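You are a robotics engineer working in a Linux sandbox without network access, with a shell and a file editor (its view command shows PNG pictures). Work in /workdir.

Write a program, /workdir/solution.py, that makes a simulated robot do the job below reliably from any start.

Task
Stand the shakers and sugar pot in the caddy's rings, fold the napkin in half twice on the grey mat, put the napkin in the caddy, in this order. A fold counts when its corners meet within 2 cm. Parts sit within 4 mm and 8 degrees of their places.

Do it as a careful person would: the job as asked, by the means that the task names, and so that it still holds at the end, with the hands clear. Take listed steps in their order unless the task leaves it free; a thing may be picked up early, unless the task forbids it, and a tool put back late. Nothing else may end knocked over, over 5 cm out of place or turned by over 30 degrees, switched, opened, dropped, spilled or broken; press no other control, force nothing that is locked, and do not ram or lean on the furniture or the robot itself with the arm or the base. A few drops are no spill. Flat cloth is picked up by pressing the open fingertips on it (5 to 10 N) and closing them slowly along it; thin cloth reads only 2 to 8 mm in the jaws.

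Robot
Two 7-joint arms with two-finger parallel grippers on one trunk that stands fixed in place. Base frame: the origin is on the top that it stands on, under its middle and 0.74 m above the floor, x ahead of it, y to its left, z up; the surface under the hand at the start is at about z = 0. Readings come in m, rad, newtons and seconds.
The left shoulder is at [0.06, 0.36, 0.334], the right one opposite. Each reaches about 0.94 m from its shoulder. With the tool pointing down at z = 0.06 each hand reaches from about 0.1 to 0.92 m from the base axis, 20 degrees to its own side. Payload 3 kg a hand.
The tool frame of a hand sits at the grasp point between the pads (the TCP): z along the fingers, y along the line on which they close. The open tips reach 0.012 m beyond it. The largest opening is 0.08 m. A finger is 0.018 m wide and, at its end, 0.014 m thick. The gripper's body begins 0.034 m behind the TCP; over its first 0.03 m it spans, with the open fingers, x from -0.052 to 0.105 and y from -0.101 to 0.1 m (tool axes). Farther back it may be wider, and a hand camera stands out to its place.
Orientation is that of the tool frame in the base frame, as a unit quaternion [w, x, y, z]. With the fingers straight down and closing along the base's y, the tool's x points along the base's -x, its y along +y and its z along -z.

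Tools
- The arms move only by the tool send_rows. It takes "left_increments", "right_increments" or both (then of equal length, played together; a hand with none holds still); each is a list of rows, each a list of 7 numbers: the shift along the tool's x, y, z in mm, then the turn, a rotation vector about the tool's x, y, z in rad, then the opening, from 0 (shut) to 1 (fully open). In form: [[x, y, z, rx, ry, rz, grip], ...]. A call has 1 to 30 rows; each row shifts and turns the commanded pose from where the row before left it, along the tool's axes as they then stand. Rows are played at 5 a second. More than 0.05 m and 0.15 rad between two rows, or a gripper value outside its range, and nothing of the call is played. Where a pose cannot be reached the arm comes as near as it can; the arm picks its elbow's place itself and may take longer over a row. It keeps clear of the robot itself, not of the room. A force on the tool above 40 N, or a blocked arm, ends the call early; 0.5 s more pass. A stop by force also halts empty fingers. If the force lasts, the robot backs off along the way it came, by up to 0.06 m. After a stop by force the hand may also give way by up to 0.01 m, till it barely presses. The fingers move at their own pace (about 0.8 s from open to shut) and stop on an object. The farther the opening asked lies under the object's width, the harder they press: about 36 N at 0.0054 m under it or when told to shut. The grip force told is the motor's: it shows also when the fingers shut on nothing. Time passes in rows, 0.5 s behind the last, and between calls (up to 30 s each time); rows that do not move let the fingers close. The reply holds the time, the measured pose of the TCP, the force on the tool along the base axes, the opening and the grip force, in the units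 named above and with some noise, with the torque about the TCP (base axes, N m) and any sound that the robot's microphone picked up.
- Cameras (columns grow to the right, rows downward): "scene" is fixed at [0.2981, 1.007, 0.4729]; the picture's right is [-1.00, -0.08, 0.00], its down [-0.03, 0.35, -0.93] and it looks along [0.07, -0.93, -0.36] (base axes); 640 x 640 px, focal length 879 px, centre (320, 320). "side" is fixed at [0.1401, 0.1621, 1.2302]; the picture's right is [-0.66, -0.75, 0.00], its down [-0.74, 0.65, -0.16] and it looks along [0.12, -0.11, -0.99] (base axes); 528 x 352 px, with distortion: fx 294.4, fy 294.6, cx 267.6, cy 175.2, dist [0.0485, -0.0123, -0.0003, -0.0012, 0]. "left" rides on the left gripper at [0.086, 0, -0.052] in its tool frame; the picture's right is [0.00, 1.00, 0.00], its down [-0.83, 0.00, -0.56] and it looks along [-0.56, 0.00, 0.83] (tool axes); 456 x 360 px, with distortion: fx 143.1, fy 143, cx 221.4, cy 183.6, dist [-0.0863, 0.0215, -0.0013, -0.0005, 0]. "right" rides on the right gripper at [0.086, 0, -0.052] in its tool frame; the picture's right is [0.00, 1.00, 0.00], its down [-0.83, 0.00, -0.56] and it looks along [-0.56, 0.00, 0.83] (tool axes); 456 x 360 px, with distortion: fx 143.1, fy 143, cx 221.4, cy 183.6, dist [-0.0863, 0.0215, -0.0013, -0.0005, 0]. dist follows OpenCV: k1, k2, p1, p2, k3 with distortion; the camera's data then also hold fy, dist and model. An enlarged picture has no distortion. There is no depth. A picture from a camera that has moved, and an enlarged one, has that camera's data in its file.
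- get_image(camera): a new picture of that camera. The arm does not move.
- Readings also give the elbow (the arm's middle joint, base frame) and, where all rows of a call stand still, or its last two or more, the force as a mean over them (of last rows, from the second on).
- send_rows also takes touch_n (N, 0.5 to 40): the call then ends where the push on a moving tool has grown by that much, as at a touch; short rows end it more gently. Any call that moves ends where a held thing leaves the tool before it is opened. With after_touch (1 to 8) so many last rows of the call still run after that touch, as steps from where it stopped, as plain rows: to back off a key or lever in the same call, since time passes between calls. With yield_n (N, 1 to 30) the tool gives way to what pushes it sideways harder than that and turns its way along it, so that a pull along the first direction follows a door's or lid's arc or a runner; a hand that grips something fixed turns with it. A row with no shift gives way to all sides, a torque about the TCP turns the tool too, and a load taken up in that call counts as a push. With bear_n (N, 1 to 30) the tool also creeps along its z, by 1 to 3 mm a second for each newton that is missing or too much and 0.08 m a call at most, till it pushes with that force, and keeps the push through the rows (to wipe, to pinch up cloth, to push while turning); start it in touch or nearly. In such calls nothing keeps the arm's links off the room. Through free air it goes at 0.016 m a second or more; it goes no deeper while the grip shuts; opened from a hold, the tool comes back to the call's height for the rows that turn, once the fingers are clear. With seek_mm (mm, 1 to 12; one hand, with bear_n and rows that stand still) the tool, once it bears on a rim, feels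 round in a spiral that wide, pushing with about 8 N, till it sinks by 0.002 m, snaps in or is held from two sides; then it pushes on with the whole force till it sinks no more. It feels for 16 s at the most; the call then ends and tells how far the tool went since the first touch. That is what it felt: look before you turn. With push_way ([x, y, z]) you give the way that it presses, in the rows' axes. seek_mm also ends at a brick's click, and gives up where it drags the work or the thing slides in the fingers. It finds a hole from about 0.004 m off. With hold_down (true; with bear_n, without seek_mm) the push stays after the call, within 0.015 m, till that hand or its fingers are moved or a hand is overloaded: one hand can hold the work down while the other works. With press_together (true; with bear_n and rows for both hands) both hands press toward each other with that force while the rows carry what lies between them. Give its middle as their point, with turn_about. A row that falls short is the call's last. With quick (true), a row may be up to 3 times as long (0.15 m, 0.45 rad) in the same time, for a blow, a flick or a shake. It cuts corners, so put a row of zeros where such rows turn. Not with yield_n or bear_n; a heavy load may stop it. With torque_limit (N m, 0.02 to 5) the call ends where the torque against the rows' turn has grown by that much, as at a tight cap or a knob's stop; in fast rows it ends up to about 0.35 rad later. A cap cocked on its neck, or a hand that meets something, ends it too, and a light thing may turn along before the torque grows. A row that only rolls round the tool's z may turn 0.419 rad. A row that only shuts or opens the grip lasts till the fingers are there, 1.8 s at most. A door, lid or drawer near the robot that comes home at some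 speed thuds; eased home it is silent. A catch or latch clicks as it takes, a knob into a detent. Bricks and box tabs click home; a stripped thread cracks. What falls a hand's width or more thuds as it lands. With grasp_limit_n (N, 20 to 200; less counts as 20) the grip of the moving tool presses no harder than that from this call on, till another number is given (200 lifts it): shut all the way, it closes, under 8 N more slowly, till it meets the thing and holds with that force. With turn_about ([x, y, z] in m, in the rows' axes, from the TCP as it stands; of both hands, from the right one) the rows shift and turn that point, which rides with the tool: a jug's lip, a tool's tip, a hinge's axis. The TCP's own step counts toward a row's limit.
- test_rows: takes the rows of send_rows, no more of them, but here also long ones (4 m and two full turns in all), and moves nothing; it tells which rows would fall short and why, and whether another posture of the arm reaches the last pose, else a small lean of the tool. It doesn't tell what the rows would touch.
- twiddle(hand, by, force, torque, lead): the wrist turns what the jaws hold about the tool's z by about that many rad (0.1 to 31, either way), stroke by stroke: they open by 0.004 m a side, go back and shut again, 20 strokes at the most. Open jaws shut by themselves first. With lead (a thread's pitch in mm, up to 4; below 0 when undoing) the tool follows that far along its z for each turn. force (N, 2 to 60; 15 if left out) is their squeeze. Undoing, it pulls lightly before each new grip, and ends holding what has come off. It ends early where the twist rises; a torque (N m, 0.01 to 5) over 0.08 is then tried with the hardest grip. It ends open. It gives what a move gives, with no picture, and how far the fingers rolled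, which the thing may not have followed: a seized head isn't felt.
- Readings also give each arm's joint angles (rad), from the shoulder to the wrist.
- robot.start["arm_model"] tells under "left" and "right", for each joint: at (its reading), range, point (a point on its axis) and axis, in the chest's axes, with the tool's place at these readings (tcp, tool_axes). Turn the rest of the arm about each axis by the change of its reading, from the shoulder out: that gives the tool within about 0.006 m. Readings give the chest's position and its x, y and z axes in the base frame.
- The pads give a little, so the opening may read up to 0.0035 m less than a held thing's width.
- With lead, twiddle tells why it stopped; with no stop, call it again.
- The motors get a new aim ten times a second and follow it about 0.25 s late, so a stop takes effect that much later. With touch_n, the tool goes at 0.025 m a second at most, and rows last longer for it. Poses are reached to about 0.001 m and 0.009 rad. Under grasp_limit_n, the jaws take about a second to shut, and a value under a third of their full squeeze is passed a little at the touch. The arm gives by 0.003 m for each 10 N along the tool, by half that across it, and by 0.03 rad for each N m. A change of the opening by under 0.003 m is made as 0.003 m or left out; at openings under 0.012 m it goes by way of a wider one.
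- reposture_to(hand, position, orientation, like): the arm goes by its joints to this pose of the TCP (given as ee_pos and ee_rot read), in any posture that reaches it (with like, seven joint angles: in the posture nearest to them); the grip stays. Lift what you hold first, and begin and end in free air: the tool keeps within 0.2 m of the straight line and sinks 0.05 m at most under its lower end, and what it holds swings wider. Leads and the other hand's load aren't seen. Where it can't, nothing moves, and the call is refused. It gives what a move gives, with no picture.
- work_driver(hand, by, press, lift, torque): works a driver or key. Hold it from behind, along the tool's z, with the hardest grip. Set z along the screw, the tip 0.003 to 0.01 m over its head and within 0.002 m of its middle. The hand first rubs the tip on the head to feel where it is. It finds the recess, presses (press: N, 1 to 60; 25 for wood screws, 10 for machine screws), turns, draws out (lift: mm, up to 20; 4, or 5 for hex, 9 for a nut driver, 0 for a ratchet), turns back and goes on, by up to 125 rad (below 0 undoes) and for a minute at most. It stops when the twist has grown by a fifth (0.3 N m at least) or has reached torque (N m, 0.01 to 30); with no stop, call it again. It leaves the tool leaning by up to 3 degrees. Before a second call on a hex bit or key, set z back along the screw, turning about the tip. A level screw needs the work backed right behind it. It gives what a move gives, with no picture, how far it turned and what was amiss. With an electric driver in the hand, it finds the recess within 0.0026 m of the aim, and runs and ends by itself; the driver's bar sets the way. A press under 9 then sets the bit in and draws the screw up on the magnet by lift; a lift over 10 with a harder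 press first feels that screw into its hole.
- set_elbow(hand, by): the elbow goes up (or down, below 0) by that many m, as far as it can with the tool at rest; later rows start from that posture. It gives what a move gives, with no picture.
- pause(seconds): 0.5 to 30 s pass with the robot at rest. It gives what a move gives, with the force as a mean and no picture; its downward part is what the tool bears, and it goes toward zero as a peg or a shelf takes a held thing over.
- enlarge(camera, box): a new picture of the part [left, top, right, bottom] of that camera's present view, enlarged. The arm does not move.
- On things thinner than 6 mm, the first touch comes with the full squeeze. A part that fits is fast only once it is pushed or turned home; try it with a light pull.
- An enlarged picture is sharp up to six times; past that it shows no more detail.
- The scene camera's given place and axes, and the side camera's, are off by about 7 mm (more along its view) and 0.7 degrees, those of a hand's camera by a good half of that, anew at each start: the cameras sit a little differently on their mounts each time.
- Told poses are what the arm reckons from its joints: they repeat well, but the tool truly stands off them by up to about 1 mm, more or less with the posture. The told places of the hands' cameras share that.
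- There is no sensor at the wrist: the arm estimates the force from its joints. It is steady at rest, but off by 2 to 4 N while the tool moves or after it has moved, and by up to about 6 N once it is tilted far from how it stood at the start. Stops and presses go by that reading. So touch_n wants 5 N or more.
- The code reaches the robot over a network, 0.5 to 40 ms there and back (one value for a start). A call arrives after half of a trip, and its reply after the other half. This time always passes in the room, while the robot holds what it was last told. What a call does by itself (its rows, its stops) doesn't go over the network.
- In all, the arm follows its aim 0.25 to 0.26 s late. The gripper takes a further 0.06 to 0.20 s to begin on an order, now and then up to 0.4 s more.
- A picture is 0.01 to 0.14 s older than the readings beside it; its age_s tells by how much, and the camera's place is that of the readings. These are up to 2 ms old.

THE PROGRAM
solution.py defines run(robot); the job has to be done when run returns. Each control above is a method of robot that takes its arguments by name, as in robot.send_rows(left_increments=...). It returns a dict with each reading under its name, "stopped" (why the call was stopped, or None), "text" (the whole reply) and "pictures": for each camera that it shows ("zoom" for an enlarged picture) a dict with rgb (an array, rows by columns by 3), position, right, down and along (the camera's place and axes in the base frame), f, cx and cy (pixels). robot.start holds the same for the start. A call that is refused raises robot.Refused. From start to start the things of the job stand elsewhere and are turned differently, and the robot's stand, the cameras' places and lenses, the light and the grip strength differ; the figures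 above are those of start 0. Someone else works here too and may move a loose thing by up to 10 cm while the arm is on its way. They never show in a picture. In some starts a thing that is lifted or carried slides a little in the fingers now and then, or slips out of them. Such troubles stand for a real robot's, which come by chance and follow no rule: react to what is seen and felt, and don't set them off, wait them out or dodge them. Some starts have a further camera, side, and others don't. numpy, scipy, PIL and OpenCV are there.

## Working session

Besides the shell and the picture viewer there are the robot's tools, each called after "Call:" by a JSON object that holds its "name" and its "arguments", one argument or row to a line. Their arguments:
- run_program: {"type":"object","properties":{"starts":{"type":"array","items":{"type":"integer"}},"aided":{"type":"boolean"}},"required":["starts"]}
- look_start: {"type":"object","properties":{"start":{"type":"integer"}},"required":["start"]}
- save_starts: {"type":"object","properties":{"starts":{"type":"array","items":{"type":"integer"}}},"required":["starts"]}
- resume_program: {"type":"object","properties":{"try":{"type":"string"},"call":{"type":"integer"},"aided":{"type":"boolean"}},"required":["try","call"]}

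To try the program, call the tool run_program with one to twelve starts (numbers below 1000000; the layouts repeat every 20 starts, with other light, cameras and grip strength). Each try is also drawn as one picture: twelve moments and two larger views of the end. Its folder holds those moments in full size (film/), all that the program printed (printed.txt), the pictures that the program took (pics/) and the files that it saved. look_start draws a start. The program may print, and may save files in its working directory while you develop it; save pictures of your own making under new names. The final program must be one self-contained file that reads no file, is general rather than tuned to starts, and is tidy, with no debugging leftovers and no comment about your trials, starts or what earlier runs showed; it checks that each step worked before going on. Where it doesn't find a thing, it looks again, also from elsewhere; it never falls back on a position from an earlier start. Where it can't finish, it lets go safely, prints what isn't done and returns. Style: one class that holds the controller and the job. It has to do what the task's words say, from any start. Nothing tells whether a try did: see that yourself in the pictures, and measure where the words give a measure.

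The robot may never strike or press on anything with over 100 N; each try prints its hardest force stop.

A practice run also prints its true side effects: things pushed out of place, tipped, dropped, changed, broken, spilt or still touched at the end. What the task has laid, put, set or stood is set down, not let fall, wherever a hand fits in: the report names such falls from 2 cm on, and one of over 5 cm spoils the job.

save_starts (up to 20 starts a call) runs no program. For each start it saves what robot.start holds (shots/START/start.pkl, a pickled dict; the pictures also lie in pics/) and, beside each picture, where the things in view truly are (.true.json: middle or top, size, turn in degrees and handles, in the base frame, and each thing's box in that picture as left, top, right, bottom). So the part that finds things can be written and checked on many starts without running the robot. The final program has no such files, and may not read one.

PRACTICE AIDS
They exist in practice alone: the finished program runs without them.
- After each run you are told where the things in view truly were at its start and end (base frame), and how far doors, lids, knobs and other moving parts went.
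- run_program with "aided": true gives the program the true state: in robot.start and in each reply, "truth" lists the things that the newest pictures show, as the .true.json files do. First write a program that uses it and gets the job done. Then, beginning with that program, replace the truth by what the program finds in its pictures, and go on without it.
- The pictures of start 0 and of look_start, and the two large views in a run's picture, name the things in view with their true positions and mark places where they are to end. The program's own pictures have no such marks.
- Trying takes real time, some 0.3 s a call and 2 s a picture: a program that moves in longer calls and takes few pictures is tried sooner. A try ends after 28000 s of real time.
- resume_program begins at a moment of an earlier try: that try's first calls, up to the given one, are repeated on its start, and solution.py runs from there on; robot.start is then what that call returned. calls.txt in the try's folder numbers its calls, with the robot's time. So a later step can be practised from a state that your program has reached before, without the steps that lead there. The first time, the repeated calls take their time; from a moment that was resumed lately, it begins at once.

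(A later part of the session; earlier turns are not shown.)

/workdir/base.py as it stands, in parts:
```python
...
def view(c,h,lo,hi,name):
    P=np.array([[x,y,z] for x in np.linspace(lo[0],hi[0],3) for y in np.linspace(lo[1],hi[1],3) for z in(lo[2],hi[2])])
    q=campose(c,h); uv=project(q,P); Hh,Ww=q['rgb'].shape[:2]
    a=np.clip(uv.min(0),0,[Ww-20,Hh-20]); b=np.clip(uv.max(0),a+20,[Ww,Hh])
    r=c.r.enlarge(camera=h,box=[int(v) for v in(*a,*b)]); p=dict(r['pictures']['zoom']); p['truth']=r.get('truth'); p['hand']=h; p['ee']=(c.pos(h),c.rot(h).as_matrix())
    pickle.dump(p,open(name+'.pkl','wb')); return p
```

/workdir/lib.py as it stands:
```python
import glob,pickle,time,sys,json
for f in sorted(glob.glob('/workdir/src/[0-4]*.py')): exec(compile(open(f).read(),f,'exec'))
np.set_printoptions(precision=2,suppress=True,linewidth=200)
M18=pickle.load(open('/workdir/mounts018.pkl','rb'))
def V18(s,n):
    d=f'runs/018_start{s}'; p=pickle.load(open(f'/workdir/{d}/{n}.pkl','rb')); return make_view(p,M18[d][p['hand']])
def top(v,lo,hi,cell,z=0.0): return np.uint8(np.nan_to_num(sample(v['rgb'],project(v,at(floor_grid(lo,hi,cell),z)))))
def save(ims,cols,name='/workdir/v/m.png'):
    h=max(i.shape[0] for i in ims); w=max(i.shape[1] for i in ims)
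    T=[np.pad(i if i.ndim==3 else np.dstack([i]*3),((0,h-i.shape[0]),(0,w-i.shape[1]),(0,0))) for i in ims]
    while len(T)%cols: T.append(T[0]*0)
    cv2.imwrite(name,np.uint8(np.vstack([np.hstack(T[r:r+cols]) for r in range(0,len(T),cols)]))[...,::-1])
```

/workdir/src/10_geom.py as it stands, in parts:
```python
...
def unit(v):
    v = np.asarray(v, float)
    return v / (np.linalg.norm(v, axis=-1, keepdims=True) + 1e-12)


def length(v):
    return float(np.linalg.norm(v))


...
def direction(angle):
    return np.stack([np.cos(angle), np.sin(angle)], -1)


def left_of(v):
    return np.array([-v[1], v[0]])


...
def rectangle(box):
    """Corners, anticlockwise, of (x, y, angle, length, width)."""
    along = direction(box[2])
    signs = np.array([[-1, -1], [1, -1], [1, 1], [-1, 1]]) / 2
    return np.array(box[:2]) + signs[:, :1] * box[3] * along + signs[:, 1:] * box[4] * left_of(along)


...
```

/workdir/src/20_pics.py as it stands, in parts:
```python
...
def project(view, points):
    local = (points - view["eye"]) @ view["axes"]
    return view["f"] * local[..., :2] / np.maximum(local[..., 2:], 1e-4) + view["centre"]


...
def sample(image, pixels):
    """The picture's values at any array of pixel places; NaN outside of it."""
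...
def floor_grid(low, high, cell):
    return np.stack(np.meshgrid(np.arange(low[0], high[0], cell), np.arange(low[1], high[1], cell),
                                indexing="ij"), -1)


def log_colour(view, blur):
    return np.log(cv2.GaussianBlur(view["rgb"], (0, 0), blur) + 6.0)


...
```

View /workdir/v/m.png

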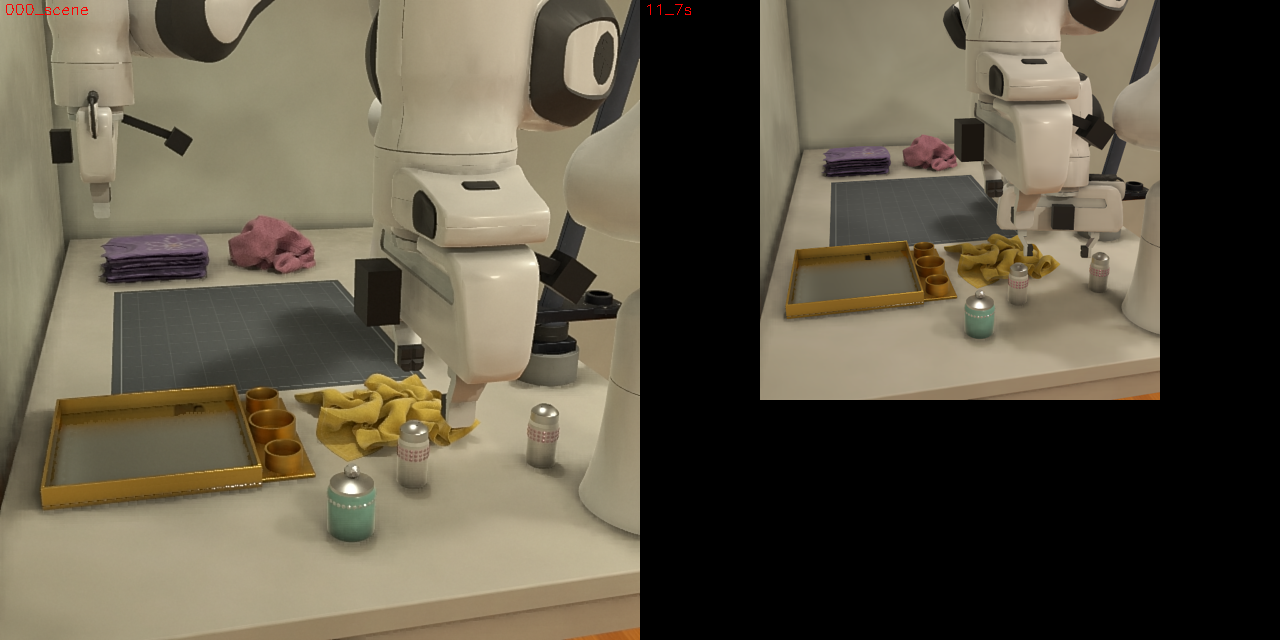

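```bash
cd /workdir && cat > src/05_const.py <<'EOF'

# The caddy's shape in its own frame: origin in the tray's middle, rings toward -x.
TRAY_HALF, TRAY_WALL, CADDY_FLOOR, CADDY_TOP = 0.1155, 0.004, 0.005, 0.026
RING_WALL = 0.0027
RINGS = (("shaker", (-0.147, -0.0777), 0.019), ("sugar pot", (-0.147, 0.0), 0.026),
         ("shaker", (-0.147, 0.0777), 0.019))

# Outline (radius, height) of each thing, rims seen from the side, and its coloured band.
THINGS = {
    "shaker": {"radius": 0.017, "hold": 0.049, "band": (0.036, 0.046), "rims": ((0.0158, 0.0555),),
               "outline": ((0.0165, 0.0), (0.017, 0.05), (0.0158, 0.0655), (0.012, 0.07), (0.007, 0.073))},
    "sugar pot": {"radius": 0.024, "hold": 0.046, "band": (0.016, 0.034), "rims": ((0.022, 0.049), (0.022, 0.053)),
                  "outline": ((0.0235, 0.0), (0.024, 0.045), (0.022, 0.053))},
}
THING_TOP = 0.073
EOF
cat > src/30_things.py <<'EOF'


# ---------------------------------------------------------------- the caddy, the shakers and the pot

def tints(view, blur=1.0):
    """Log red/green and log green/blue of each pixel, against the picture's neutral grey."""
    colour = log_colour(view, blur)
    ratios = colour[..., :2] - colour[..., 1:]
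    grey = (np.abs(ratios).max(2) < 0.25) & (colour[..., 1] > np.median(colour[..., 1]) - 0.2)
    return ratios - (np.median(ratios[grey], 0).astype(np.float32) if grey.sum() > 500 else 0)


def gradients(view, blur):
    colour = log_colour(view, blur)
    return [cv2.Sobel(colour, cv2.CV_32F, dx, 1 - dx, ksize=3) / 8 for dx in (1, 0)]


def edge_strength(view, slopes, points, tangents, shifts, scale):
    """For each level shift of some 3D edge points, how clearly (0 to 1) each lies on an edge; NaN if unseen."""
    normals = unit(project(view, points + 0.001 * tangents) - project(view, points))[:, ::-1] * [1, -1]
    pixels = project(view, points + at(shifts, 0.0)[:, None])
    across = sample(slopes[0], pixels) * normals[:, :1] + sample(slopes[1], pixels) * normals[:, 1:]
    size = np.abs(across.mean(2)) + 2 * np.abs(across - across.mean(2, keepdims=True)).mean(2)
    return size / (size + scale)


def circle(centre, radius, z, count):
    """Points and tangents of a level circle."""
    angles = np.arange(count) * 2 * np.pi / count
    return at(centre + radius * direction(angles), z), at(direction(angles + np.pi / 2), 0.0)


def on_caddy(caddy, local):
    """Base-frame place of points given in the frame of the caddy (x, y, angle)."""
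    along = direction(caddy[2])
    local = np.asarray(local, float)
    return caddy[:2] + local[..., :1] * along + local[..., 1:] * left_of(along)


def caddy_edges(caddy):
    curves = [circle(on_caddy(caddy, place), bore + wall, CADDY_TOP, 40)
              for _, place, bore in RINGS for wall in (0.0, RING_WALL)]
    for half in (TRAY_HALF, TRAY_HALF - TRAY_WALL):
        corners = rectangle((*caddy, 2 * half, 2 * half))
        for a, b in zip(corners, np.roll(corners, -1, 0)):
            curves.append((at(np.linspace(a, b, 22)[1:-1], CADDY_TOP), np.tile(at(unit(b - a), 0.0), (20, 1))))
    return [np.concatenate(part) for part in zip(*curves)]


def find_caddy(view):
    """Rough (x, y, angle) of the caddy from its brass frame and ring plate; None if it isn't seen."""
    cell, size = 0.003, 67
    grid = floor_grid((0.0, -0.45), (0.95, 0.7), cell)
    tint = sample(tints(view), project(view, at(grid, 0.018)))
    brass = np.float32((tint[..., 1] > 0.4) & (tint[..., 0] < 0.75))
    local = floor_grid([-size * cell] * 2, [(size + 0.5) * cell] * 2, cell)
    best = (0.0, None)
    for angle in np.arange(-0.6, 0.61, 0.04):
        x, y = local @ direction(angle), local @ left_of(direction(angle))
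        square = np.maximum(np.abs(x), np.abs(y))
        plate = (x < -TRAY_HALF) & (x > -0.175) & (np.abs(y) < 0.1)
        frame = np.abs(square - TRAY_HALF + 0.002) < 0.004
        bare = (square < 0.095) | ((np.abs(square - 0.133) < 0.006) & (x > -0.11))
        model = np.float32(0.6 * frame / frame.sum() + 0.4 * plate / plate.sum() - bare / bare.sum())
        match = cv2.filter2D(brass, -1, model, borderType=cv2.BORDER_CONSTANT)
        where = np.unravel_index(np.argmax(match), match.shape)
        if match[where] > best[0]:
            best = (match[where], np.r_[grid[where], angle])
    return best[1] if best[0] > 0.5 else None


def fit_caddy(view, caddy, reach, turn):
    """The caddy's pose fitted to the rims of its rings and tray, and how well they match."""
    slopes = gradients(view, 0.8)

    def scores(angle, shifts):
        strength = edge_strength(view, slopes, *caddy_edges(caddy + [0, 0, angle]), shifts, 0.05)
        return np.nansum(strength, 1) / (np.isfinite(strength).sum(1) + 10)

    shifts = floor_grid([-reach] * 2, [reach + 1e-6] * 2, 0.001).reshape(-1, 2)
    angles = np.arange(-turn, turn + 1e-6, 0.008)
    table = np.array([scores(angle, shifts) for angle in angles])
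    row, column = np.unravel_index(np.argmax(table), table.shape)
    start = np.r_[shifts[column], angles[row]]
    fine = minimize(lambda x: -scores(x[2] if turn else 0.0, x[None, :2])[0], start, method="Nelder-Mead",
                    options={"initial_simplex": start + np.r_[[[0, 0, 0]], np.diag([5e-4, 5e-4, 3e-3])],
                             "xatol": 1e-4, "fatol": 1e-3})
    return caddy + fine.x * [1, 1, bool(turn)], -fine.fun


def band_match(view, kind, places, foot):
    """For each place, how much (0 to 1) the band of such a thing standing there shows its colour."""
    tint = tints(view, 0.8)
    if kind == "shaker":
        colour = np.clip(np.minimum(tint[..., 0] - 0.02, 0.06 - 2.0 * tint[..., 1]) / 0.1, 0, 1)
    else:
        colour = np.clip(np.minimum(-tint[..., 0] - 0.1, 0.3 + 2.0 * tint[..., 1]) / 0.15, 0, 1)
    shape = THINGS[kind]
    toward = view["eye"][:2] - places
    around = direction(np.arctan2(toward[:, 1], toward[:, 0])[:, None] + np.linspace(-1.2, 1.2, 7))

    def mean(radius, heights):
        ring = places[:, None] + radius * around
        return np.mean([np.nan_to_num(sample(colour, project(view, at(ring, foot + z)))).mean(1)
                        for z in heights], 0)

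    beside = mean(shape["radius"] + 0.03, shape["band"][:1]) + mean(0.004, (THING_TOP - 0.008,))
    return mean(shape["radius"], np.linspace(*shape["band"], 3)) - beside


def thing_edges(view, kind, place, foot):
    """Points and tangents of the edges that an upright thing shows to a camera."""
    shape = THINGS[kind]
    surface = np.concatenate([circle(place, r, foot + z, 48)[0] for r, z in shape["outline"]])
    hull = surface[cv2.convexHull(np.float32(project(view, surface)), returnPoints=False)[:, 0]]
    points, tangents = [], []
    for a, b in zip(hull, np.roll(hull, -1, 0)):
        count = int(np.clip(length(np.diff(project(view, np.array([a, b])), axis=0)) / 4, 1, 12))
        points.append(a + (b - a) * (np.arange(count)[:, None] + 0.5) / count)
        tangents.append(np.tile(unit(b - a), (count, 1)))
    for r, z in shape["rims"]:
        rim, along = circle(place, r, foot + z, 48)
        near = (rim[:, :2] - place) @ unit(view["eye"][:2] - place) > 0
        points.append(rim[near])
        tangents.append(along[near])
    return np.concatenate(points), np.concatenate(tangents)


def fit_thing(view, kind, place, reach, foot=0.0):
    """Where near a place such a thing stands upright, and how well its edges and its band match there."""
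    slopes = gradients(view, 0.8)
    for span, cell in ((reach, 0.001), (0.0015, 0.00025)):
        shifts = floor_grid([-span] * 2, [span + 1e-6] * 2, cell).reshape(-1, 2)
        edges = np.nan_to_num(edge_strength(view, slopes, *thing_edges(view, kind, place, foot), shifts, 0.02)).mean(1)
        band = band_match(view, kind, place + shifts, foot)
        best = np.argmax(edges + 0.3 * band)
        place = place + shifts[best]
    return place, edges[best], band[best]


def spot_things(views, kind, count, low, high):
    """The likeliest places of things of a kind that stand on the table, best first, as (place, score)."""
    grid = floor_grid(low, high, 0.004)
    match = np.array([band_match(view, kind, grid.reshape(-1, 2), 0.0) for view in views])
    match = np.clip(match, 0, 1).mean(0).reshape(grid.shape[:2])
    spots = []
    for _ in range(count):
        best = np.unravel_index(np.argmax(match), match.shape)
        spots.append((grid[best], match[best]))
        match[np.linalg.norm(grid - grid[best], axis=2) < 0.03] = 0
    return spots
EOF
cat > t.py <<'EOF'
from lib import *
for s in (0,2,9,11,12,13,16,18):
    off=np.array([-.05,-.05,0])*(s==13); C0=np.array([.575,.125,0])+off; t=time.time()
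    v=V18(s,'caddy0'); c=find_caddy(v); c1,q=fit_caddy(v,c,0.008,0.04); c2,q2=fit_caddy(V18(s,'rings0'),c1,0.004,0.016)
    r=lambda c:(on_caddy(c,RINGS[1][1])-on_caddy(C0,RINGS[1][1]))*1000
    print(s,'caddy',(c-C0)*1000,(c1-C0)*1000,'%.2f'%q,r(c1),r(c2),'%.2f'%q2,'wrong %.2f'%fit_caddy(v,c+[.03,.02,0],0.004,0)[1],'%.1fs'%(time.time()-t))
    S=pickle.load(open(f'shots/{s}/start.pkl','rb')); vs=[V18(s,'survey0'),V18(s,'survey1')]
    T={tuple(t['centre'][:2]):t['name'] for v in vs for t in v['picture']['truth'] if t['name'] in THINGS}
    for kind,n in(('shaker',3),('sugar pot',2)):
        P=np.array([p for p in T if T[p]==kind])
        print('   ',kind,['%.2f d%.0f'%(q,1000*np.linalg.norm(P-p,axis=1).min()) for p,q in spot_things(vs,kind,n,(0.0,0.0),(0.6,0.5))],end='')
    print()
    for f in sorted(glob.glob(f'runs/018_start{s}/thing?.pkl')):
        v=V18(s,f.split('/')[-1][:-4]); p=min(T,key=lambda p:length(np.array(p)-v['picture']['ee'][0][:2]))
        q,e,b=fit_thing(v,T[p],np.array(p)+[0.004,-0.005],0.012); fw=unit(np.array(p)-v['eye'][:2]); d=(q-p)*1000
        print('      ',T[p],'fwd %.1f side %.1f edge %.2f band %.2f'%(d@fw,d@left_of(fw),e,b),'| wrong: %.2f %.2f'%fit_thing(v,T[p],np.array(p)+left_of(fw)*0.04,0.012)[1:])
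EOF
python t.py
```

```text
0 caddy [-2.  1.  0.] [-0.35 -0.33 -5.59] 0.76 [-0.35  0.49] [0.04 0.3 ] 0.79 wrong 0.38 0.6s
    shaker ['0.49 d1', '0.37 d2', '0.08 d150']    sugar pot ['0.46 d6', '0.16 d27']
       shaker fwd 0.9 side 0.0 edge 0.76 band 0.78 | wrong: 0.37 0.13
       sugar pot fwd 0.4 side -0.4 edge 0.81 band 0.29 | wrong: 0.38 0.14
2 caddy [-2.  1.  0.] [-0.31  0.57 -0.58] 0.79 [-0.31  0.66] [-1.    1.07] 0.80 wrong 0.51 0.7s
    shaker ['0.52 d2', '0.22 d2', '0.11 d245']    sugar pot ['0.19 d10', '0.07 d28']
       shaker fwd -0.2 side -1.0 edge 0.78 band 0.71 | wrong: 0.38 0.11
       shaker fwd -0.3 side 0.1 edge 0.71 band 0.32 | wrong: 0.44 0.11
       sugar pot fwd 0.7 side 0.3 edge 0.77 band 0.22 | wrong: 0.39 0.19
9 caddy [-5.  1.  0.] [-1.72  0.2  -5.37] 0.78 [-1.72  0.99] [-1.19  0.5 ] 0.79 wrong 0.52 0.7s
    shaker ['0.60 d2', '0.35 d2', '0.08 d30']    sugar pot ['0.46 d6', '0.15 d31']
       shaker fwd 0.2 side 0.9 edge 0.82 band 0.73 | wrong: 0.50 0.22
       sugar pot fwd 0.1 side 1.1 edge 0.79 band 0.28 | wrong: 0.43 0.16
11 caddy [-2.  1.  0.] [-0.95  2.19  2.99] 0.76 [-0.95  1.75] [-0.46  1.82] 0.78 wrong 0.50 0.6s
    shaker ['0.37 d1', '0.09 d272', '0.07 d1']    sugar pot ['0.31 d8', '0.13 d27']
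       shaker fwd 0.6 side 0.7 edge 0.77 band 0.77 | wrong: 0.32 0.14
       shaker fwd 1.3 side 0.1 edge 0.83 band 0.64 | wrong: 0.46 0.11
       sugar pot fwd 1.4 side 0.6 edge 0.79 band 0.25 | wrong: 0.42 0.03
12 caddy [-2. -2.  0.] [-0.34 -1.32  1.64] 0.76 [-0.34 -1.56] [-0.66 -1.53] 0.78 wrong 0.48 0.7s
    shaker ['0.45 d1', '0.11 d4', '0.10 d290']    sugar pot ['0.29 d6', '0.13 d27']
       shaker fwd -0.6 side -0.5 edge 0.70 band 0.51 | wrong: 0.32 0.14
       sugar pot fwd -0.0 side -0.6 edge 0.78 band 0.26 | wrong: 0.38 0.20
13 caddy [-3.  3.  0.] [ 0.46  1.04 -1.57] 0.78 [0.46 1.27] [-0.14  1.14] 0.74 wrong 0.43 0.6s
    shaker ['0.58 d2', '0.21 d1', '0.11 d337']    sugar pot ['0.27 d7', '0.09 d30']
       shaker fwd 0.1 side -1.6 edge 0.74 band 0.47 | wrong: 0.51 0.10
       sugar pot fwd 1.6 side -0.3 edge 0.77 band 0.26 | wrong: 0.42 0.15
16 caddy [-2. -2.  0.] [-0.15 -1.42 -5.77] 0.77 [-0.15 -0.57] [-1.04 -0.75] 0.77 wrong 0.47 0.6s
    shaker ['0.29 d2', '0.07 d253', '0.06 d286']    sugar pot ['0.34 d6', '0.13 d28']
       shaker fwd -0.9 side 0.2 edge 0.76 band 0.26 | wrong: 0.29 0.14
       shaker fwd -0.6 side 0.0 edge 0.80 band 0.68 | wrong: 0.29 0.13
       sugar pot fwd -0.3 side -0.7 edge 0.76 band 0.19 | wrong: 0.33 0.15
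18 caddy [-2. -2.  0.] [-1.33 -0.48 -2.44] 0.79 [-1.33 -0.13] [-1.37  1.1 ] 0.80 wrong 0.79 0.6s
    shaker ['0.51 d4', '0.13 d302', '0.09 d3']    sugar pot ['0.33 d5', '0.13 d27']
       shaker fwd 0.2 side -0.3 edge 0.73 band 0.70 | wrong: 0.42 0.10
       shaker fwd 0.3 side 1.2 edge 0.84 band 0.28 | wrong: 0.53 -0.01
       sugar pot fwd 0.6 side 0.5 edge 0.80 band 0.25 | wrong: 0.43 0.17
```

```bash
cd /workdir && ls && cat src/00_head.py src/05_const.py src/10_geom.py src/20_pics.py
```

```text
base.py
e.py
kin.py
lib.py
mont.py
mounts018.pkl
ortho.py
pics
pk.py
runs
shots
solution.py
src
start0
t.py
t_cal.py
v
"""Set the caddy: shakers and sugar pot into their rings, then the napkin, folded twice, into the tray."""
import cv2
import numpy as np
from scipy import ndimage
from scipy.optimize import least_squares, minimize
from scipy.spatial.transform import Rotation

HANDS = ("left", "right")
UP = np.array([0.0, 0.0, 1.0])

# The caddy's shape in its own frame: origin in the tray's middle, rings toward -x.
TRAY_HALF, TRAY_WALL, CADDY_FLOOR, CADDY_TOP = 0.1155, 0.004, 0.005, 0.026
RING_WALL = 0.0027
RINGS = (("shaker", (-0.147, -0.0777), 0.019), ("sugar pot", (-0.147, 0.0), 0.026),
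         ("shaker", (-0.147, 0.0777), 0.019))

# Outline (radius, height) of each thing, rims seen from the side, and its coloured band.
THINGS = {
    "shaker": {"radius": 0.017, "hold": 0.049, "band": (0.036, 0.046), "rims": ((0.0158, 0.0555),),
               "outline": ((0.0165, 0.0), (0.017, 0.05), (0.0158, 0.0655), (0.012, 0.07), (0.007, 0.073))},
    "sugar pot": {"radius": 0.024, "hold": 0.046, "band": (0.016, 0.034), "rims": ((0.022, 0.049), (0.022, 0.053)),
                  "outline": ((0.0235, 0.0), (0.024, 0.045), (0.022, 0.053))},
}
THING_TOP = 0.073


# ---------------------------------------------------------------- geometry

def unit(v):
    v = np.asarray(v, float)
    return v / (np.linalg.norm(v, axis=-1, keepdims=True) + 1e-12)


def length(v):
    return float(np.linalg.norm(v))


def heading(v):
    return float(np.arctan2(v[1], v[0]))


def direction(angle):
    return np.stack([np.cos(angle), np.sin(angle)], -1)


def left_of(v):
    return np.array([-v[1], v[0]])


def wrap(angle):
    return (angle + np.pi) % (2 * np.pi) - np.pi


def at(xy, z):
    """Points of the plane, put at a height."""
    xy = np.asarray(xy, float)[..., :2]
    return np.concatenate([xy, np.broadcast_to(z, xy.shape[:-1])[..., None]], -1)


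def pointing_down(yaw=0.0, pitch=0.0):
    """Tool orientation; its back faces yaw (the camera the other way) and the wrist leans back by pitch."""
    return Rotation.from_euler("ZY", [yaw, pitch]) * Rotation.from_matrix(np.diag([-1.0, 1.0, -1.0]))


def leaning(rot, angle, toward):
    """The same tool orientation with the wrist leant toward a level direction."""
    return Rotation.from_rotvec(angle * at(left_of(unit(toward)), 0.0)) * rot


def rectangle(box):
    """Corners, anticlockwise, of (x, y, angle, length, width)."""
    along = direction(box[2])
    signs = np.array([[-1, -1], [1, -1], [1, 1], [-1, 1]]) / 2
    return np.array(box[:2]) + signs[:, :1] * box[3] * along + signs[:, 1:] * box[4] * left_of(along)


def bounding_box(points):
    """Smallest (x, y, angle, length, width) round some points, with the angle nearest to the base's x."""
    centre, size, angle = cv2.minAreaRect(np.float32(points) * 1000)
    quarters = round(angle / 90)
    size = size[::-1] if quarters % 2 else size
    return np.array([centre[0] / 1000, centre[1] / 1000, np.radians(angle - 90 * quarters),
                     size[0] / 1000, size[1] / 1000])


# ---------------------------------------------------------------- pictures

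def make_view(picture, mount=np.zeros(6)):
    """A picture with its camera, corrected by the mount's error (shift, turn) in the camera's own axes."""
    axes = np.array([picture["right"], picture["down"], picture["along"]], float).T
    return {"picture": picture, "rgb": np.float32(picture["rgb"]), "f": picture["f"],
            "centre": np.array([picture["cx"], picture["cy"]]) - 0.5,
            "eye": np.array(picture["position"]) + axes @ mount[:3],
            "axes": axes @ Rotation.from_rotvec(mount[3:]).as_matrix()}


def project(view, points):
    local = (points - view["eye"]) @ view["axes"]
    return view["f"] * local[..., :2] / np.maximum(local[..., 2:], 1e-4) + view["centre"]


def on_plane(view, pixels, z=0.0):
    rays = at((pixels - view["centre"]) / view["f"], 1.0) @ view["axes"].T
    return (view["eye"] + rays * ((z - view["eye"][2]) / rays[..., 2:]))[..., :2]


def sample(image, pixels):
    """The picture's values at any array of pixel places; NaN outside of it."""
    flat = np.float32(np.clip(pixels, -1e4, 1e4)).reshape(-1, 2)
    padded = np.concatenate([flat, np.zeros((-len(flat) % 1024, 2), np.float32)]).reshape(-1, 1024, 2)
    values = cv2.remap(image, padded, None, cv2.INTER_LINEAR, borderMode=cv2.BORDER_CONSTANT,
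                       borderValue=(np.nan,) * 4)
    return values.reshape((-1,) + image.shape[2:])[:len(flat)].reshape(pixels.shape[:-1] + image.shape[2:])


def floor_grid(low, high, cell):
    return np.stack(np.meshgrid(np.arange(low[0], high[0], cell), np.arange(low[1], high[1], cell),
                                indexing="ij"), -1)


def log_colour(view, blur):
    return np.log(cv2.GaussianBlur(view["rgb"], (0, 0), blur) + 6.0)


def largest_blob(mask):
    labels, count = ndimage.label(mask)
    if count == 0:
        return mask
    return labels == 1 + np.argmax(np.bincount(labels.ravel())[1:])


def disc(radius):
    return cv2.getStructuringElement(cv2.MORPH_ELLIPSE, (2 * radius + 1, 2 * radius + 1))


def opened(mask, radius):
    return cv2.morphologyEx(np.uint8(mask), cv2.MORPH_OPEN, disc(radius)) > 0


def closed(mask, radius):
    return cv2.morphologyEx(np.uint8(mask), cv2.MORPH_CLOSE, disc(radius)) > 0


def steps_across(view, image, points, normals, reach, least):
    """Pixels where the image rises most steeply near 3D points along their normals, and which were found."""
    offsets = np.arange(-reach, reach + 1e-6, 0.0005)
    profiles = sample(image, project(view, points[:, None] + offsets[:, None] * normals[:, None]))
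    slopes = np.nan_to_num(profiles[:, 4:] - profiles[:, :-4])
    best = np.clip(np.argmax(slopes, 1), 1, slopes.shape[1] - 2)
    before, peak, after = (slopes[np.arange(len(best)), best + k] for k in (-1, 0, 1))
    shift = np.clip((after - before) / (2 * (2 * peak - before - after) + 1e-9), -1, 1)
    found = (peak > least) & (peak >= np.maximum(before, after))
    return project(view, points + (offsets[best + 2] + 0.0005 * shift)[:, None] * normals), found


# ---------------------------------------------------------------- the mat, and the cameras' mounts

def find_mat(view):
    """The big patch that is bluer than the table, as a box; None if there is none."""
    grid = floor_grid((0.0, -0.8), (0.85, 0.3), 0.003)
    colour = sample(log_colour(view, 1.5), project(view, at(grid, 0.0)))
    blue, green = colour[..., 2] - colour[..., 0], colour[..., 1] - (colour[..., 0] + colour[..., 2]) / 2
    plain = (np.abs(blue) < 0.45) & (np.abs(green) < 0.16)
    if plain.sum() < 5000:
        return None
    level = cv2.threshold(np.uint8((blue[plain] + 0.5) * 255), 0, 255, cv2.THRESH_OTSU)[0] / 255 - 0.5
    blob = largest_blob(opened(closed(plain & (blue > level), 2), 12))
    if blob.sum() < 5000:
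        return None
    box = bounding_box(grid[blob])
    return box if blob.sum() * 0.003 ** 2 > 0.7 * box[3] * box[4] else None


def fit_mounts(pictures, mat):
    """Fit the mat's box and each hand camera's mount to the mat's edges in (hand, picture) pairs."""
    def mount(x, hand):
        return x[5:11] if hand == "left" else x[11:17]

    def sides(box):
        corners = rectangle(box)
        edges = np.roll(corners, -1, 0) - corners
        return corners, edges, unit(edges[:, ::-1] * [1, -1])

    def misses(x, seen):
        corners, _, normals = sides(x[:5])
        off = [((on_plane(make_view(picture, mount(x, hand)), pixels) - corners[side]) * normals[side]).sum(1)
               for hand, picture, pixels, side in seen]
        return np.concatenate(off + [x[5:] * np.tile([0.05] * 3 + [0.03] * 3, 2)]) * 1000

    x = np.r_[mat, np.zeros(12)]
    side = np.repeat(np.arange(4), 40)
    part = np.tile(np.linspace(0.04, 0.96, 40), 4)[:, None]
    for reach in (0.03, 0.01, 0.004):
        corners, edges, normals = sides(x[:5])
        seen = []
        for hand, picture in pictures:
            view = make_view(picture, mount(x, hand))
            grey = cv2.GaussianBlur(view["rgb"].mean(2), (0, 0), 0.8)
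            pixels, found = steps_across(view, grey, at(corners[side] + part * edges[side], 0.0),
                                         at(normals[side], 0.0), reach, 8.0)
            seen.append((hand, {**picture, "rgb": 0}, pixels[found], side[found]))
        x = least_squares(misses, x, args=(seen,), loss="soft_l1" if reach > 0.02 else "cauchy",
                          f_scale=reach * 120, x_scale=0.003, max_nfev=25).x
    share = np.sum(np.abs(misses(x, seen)[:-12]) < 1.0) / (len(side) * len(pictures))
    return x[:5], {hand: mount(x, hand) for hand in HANDS}, share
```

```bash
cd /workdir && cat src/30_things.py && cat lib.py
```

```text
# ---------------------------------------------------------------- the caddy, the shakers and the pot

def tints(view, blur=1.0):
    """Log red/green and log green/blue of each pixel, against the picture's neutral grey."""
    colour = log_colour(view, blur)
    ratios = colour[..., :2] - colour[..., 1:]
    grey = (np.abs(ratios).max(2) < 0.25) & (colour[..., 1] > np.median(colour[..., 1]) - 0.2)
    return ratios - (np.median(ratios[grey], 0).astype(np.float32) if grey.sum() > 500 else 0)


def gradients(view, blur):
    colour = log_colour(view, blur)
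    return [cv2.Sobel(colour, cv2.CV_32F, dx, 1 - dx, ksize=3) / 8 for dx in (1, 0)]


def edge_strength(view, slopes, points, tangents, shifts, scale):
    """For each level shift of some 3D edge points, how clearly (0 to 1) each lies on an edge; NaN if unseen."""
    normals = unit(project(view, points + 0.001 * tangents) - project(view, points))[:, ::-1] * [1, -1]
    pixels = project(view, points + at(shifts, 0.0)[:, None])
    across = sample(slopes[0], pixels) * normals[:, :1] + sample(slopes[1], pixels) * normals[:, 1:]
    size = np.abs(across.mean(2)) + 2 * np.abs(across - across.mean(2, keepdims=True)).mean(2)
    return size / (size + scale)


def circle(centre, radius, z, count):
    """Points and tangents of a level circle."""
    angles = np.arange(count) * 2 * np.pi / count
    return at(centre + radius * direction(angles), z), at(direction(angles + np.pi / 2), 0.0)


def on_caddy(caddy, local):
    """Base-frame place of points given in the frame of the caddy (x, y, angle)."""
    along = direction(caddy[2])
    local = np.asarray(local, float)
    return caddy[:2] + local[..., :1] * along + local[..., 1:] * left_of(along)


def caddy_edges(caddy):
    curves = [circle(on_caddy(caddy, place), bore + wall, CADDY_TOP, 40)
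              for _, place, bore in RINGS for wall in (0.0, RING_WALL)]
    for half in (TRAY_HALF, TRAY_HALF - TRAY_WALL):
        corners = rectangle((*caddy, 2 * half, 2 * half))
        for a, b in zip(corners, np.roll(corners, -1, 0)):
            curves.append((at(np.linspace(a, b, 22)[1:-1], CADDY_TOP), np.tile(at(unit(b - a), 0.0), (20, 1))))
    return [np.concatenate(part) for part in zip(*curves)]


def find_caddy(view):
    """Rough (x, y, angle) of the caddy from its brass frame and ring plate; None if it isn't seen."""
    cell, size = 0.003, 67
    grid = floor_grid((0.0, -0.45), (0.95, 0.7), cell)
    tint = sample(tints(view), project(view, at(grid, 0.018)))
    brass = np.float32((tint[..., 1] > 0.4) & (tint[..., 0] < 0.75))
    local = floor_grid([-size * cell] * 2, [(size + 0.5) * cell] * 2, cell)
    best = (0.0, None)
    for angle in np.arange(-0.6, 0.61, 0.04):
        x, y = local @ direction(angle), local @ left_of(direction(angle))
        square = np.maximum(np.abs(x), np.abs(y))
        plate = (x < -TRAY_HALF) & (x > -0.175) & (np.abs(y) < 0.1)
        frame = np.abs(square - TRAY_HALF + 0.002) < 0.004
        bare = (square < 0.095) | ((np.abs(square - 0.133) < 0.006) & (x > -0.11))
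        model = np.float32(0.6 * frame / frame.sum() + 0.4 * plate / plate.sum() - bare / bare.sum())
        match = cv2.filter2D(brass, -1, model, borderType=cv2.BORDER_CONSTANT)
        where = np.unravel_index(np.argmax(match), match.shape)
        if match[where] > best[0]:
            best = (match[where], np.r_[grid[where], angle])
    return best[1] if best[0] > 0.5 else None


def fit_caddy(view, caddy, reach, turn):
    """The caddy's pose fitted to the rims of its rings and tray, and how well they match."""
    slopes = gradients(view, 0.8)

    def scores(angle, shifts):
        strength = edge_strength(view, slopes, *caddy_edges(caddy + [0, 0, angle]), shifts, 0.05)
        return np.nansum(strength, 1) / (np.isfinite(strength).sum(1) + 10)

    shifts = floor_grid([-reach] * 2, [reach + 1e-6] * 2, 0.001).reshape(-1, 2)
    angles = np.arange(-turn, turn + 1e-6, 0.008)
    table = np.array([scores(angle, shifts) for angle in angles])
    row, column = np.unravel_index(np.argmax(table), table.shape)
    start = np.r_[shifts[column], angles[row]]
    fine = minimize(lambda x: -scores(x[2] if turn else 0.0, x[None, :2])[0], start, method="Nelder-Mead",
                    options={"initial_simplex": start + np.r_[[[0, 0, 0]], np.diag([5e-4, 5e-4, 3e-3])],
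                             "xatol": 1e-4, "fatol": 1e-3})
    return caddy + fine.x * [1, 1, bool(turn)], -fine.fun


def band_match(view, kind, places, foot):
    """For each place, how much (0 to 1) the band of such a thing standing there shows its colour."""
    tint = tints(view, 0.8)
    if kind == "shaker":
        colour = np.clip(np.minimum(tint[..., 0] - 0.02, 0.06 - 2.0 * tint[..., 1]) / 0.1, 0, 1)
    else:
        colour = np.clip(np.minimum(-tint[..., 0] - 0.1, 0.3 + 2.0 * tint[..., 1]) / 0.15, 0, 1)
    shape = THINGS[kind]
    toward = view["eye"][:2] - places
    around = direction(np.arctan2(toward[:, 1], toward[:, 0])[:, None] + np.linspace(-1.2, 1.2, 7))

    def mean(radius, heights):
        ring = places[:, None] + radius * around
        return np.mean([np.nan_to_num(sample(colour, project(view, at(ring, foot + z)))).mean(1)
                        for z in heights], 0)

    beside = mean(shape["radius"] + 0.03, shape["band"][:1]) + mean(0.004, (THING_TOP - 0.008,))
    return mean(shape["radius"], np.linspace(*shape["band"], 3)) - beside


def thing_edges(view, kind, place, foot):
    """Points and tangents of the edges that an upright thing shows to a camera."""
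    shape = THINGS[kind]
    surface = np.concatenate([circle(place, r, foot + z, 48)[0] for r, z in shape["outline"]])
    hull = surface[cv2.convexHull(np.float32(project(view, surface)), returnPoints=False)[:, 0]]
    points, tangents = [], []
    for a, b in zip(hull, np.roll(hull, -1, 0)):
        count = int(np.clip(length(np.diff(project(view, np.array([a, b])), axis=0)) / 4, 1, 12))
        points.append(a + (b - a) * (np.arange(count)[:, None] + 0.5) / count)
        tangents.append(np.tile(unit(b - a), (count, 1)))
    for r, z in shape["rims"]:
        rim, along = circle(place, r, foot + z, 48)
        near = (rim[:, :2] - place) @ unit(view["eye"][:2] - place) > 0
        points.append(rim[near])
        tangents.append(along[near])
    return np.concatenate(points), np.concatenate(tangents)


def fit_thing(view, kind, place, reach, foot=0.0):
    """Where near a place such a thing stands upright, and how well its edges and its band match there."""
    slopes = gradients(view, 0.8)
    for span, cell in ((reach, 0.001), (0.0015, 0.00025)):
        shifts = floor_grid([-span] * 2, [span + 1e-6] * 2, cell).reshape(-1, 2)
        edges = np.nan_to_num(edge_strength(view, slopes, *thing_edges(view, kind, place, foot), shifts, 0.02)).mean(1)
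        band = band_match(view, kind, place + shifts, foot)
        best = np.argmax(edges + 0.3 * band)
        place = place + shifts[best]
    return place, edges[best], band[best]


def spot_things(views, kind, count, low, high):
    """The likeliest places of things of a kind that stand on the table, best first, as (place, score)."""
    grid = floor_grid(low, high, 0.004)
    match = np.array([band_match(view, kind, grid.reshape(-1, 2), 0.0) for view in views])
    match = np.clip(match, 0, 1).mean(0).reshape(grid.shape[:2])
    spots = []
    for _ in range(count):
        best = np.unravel_index(np.argmax(match), match.shape)
        spots.append((grid[best], match[best]))
        match[np.linalg.norm(grid - grid[best], axis=2) < 0.03] = 0
    return spots
import glob,pickle,time,sys,json
for f in sorted(glob.glob('/workdir/src/[0-4]*.py')): exec(compile(open(f).read(),f,'exec'))
np.set_printoptions(precision=2,suppress=True,linewidth=200)
M18=pickle.load(open('/workdir/mounts018.pkl','rb'))
def V18(s,n):
    d=f'runs/018_start{s}'; p=pickle.load(open(f'/workdir/{d}/{n}.pkl','rb')); return make_view(p,M18[d][p['hand']])
def top(v,lo,hi,cell,z=0.0): return np.uint8(np.nan_to_num(sample(v['rgb'],project(v,at(floor_grid(lo,hi,cell),z)))))
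def save(ims,cols,name='/workdir/v/m.png'):
    h=max(i.shape[0] for i in ims); w=max(i.shape[1] for i in ims)
    T=[np.pad(i if i.ndim==3 else np.dstack([i]*3),((0,h-i.shape[0]),(0,w-i.shape[1]),(0,0))) for i in ims]
    while len(T)%cols: T.append(T[0]*0)
    cv2.imwrite(name,np.uint8(np.vstack([np.hstack(T[r:r+cols]) for r in range(0,len(T),cols)]))[...,::-1])
```

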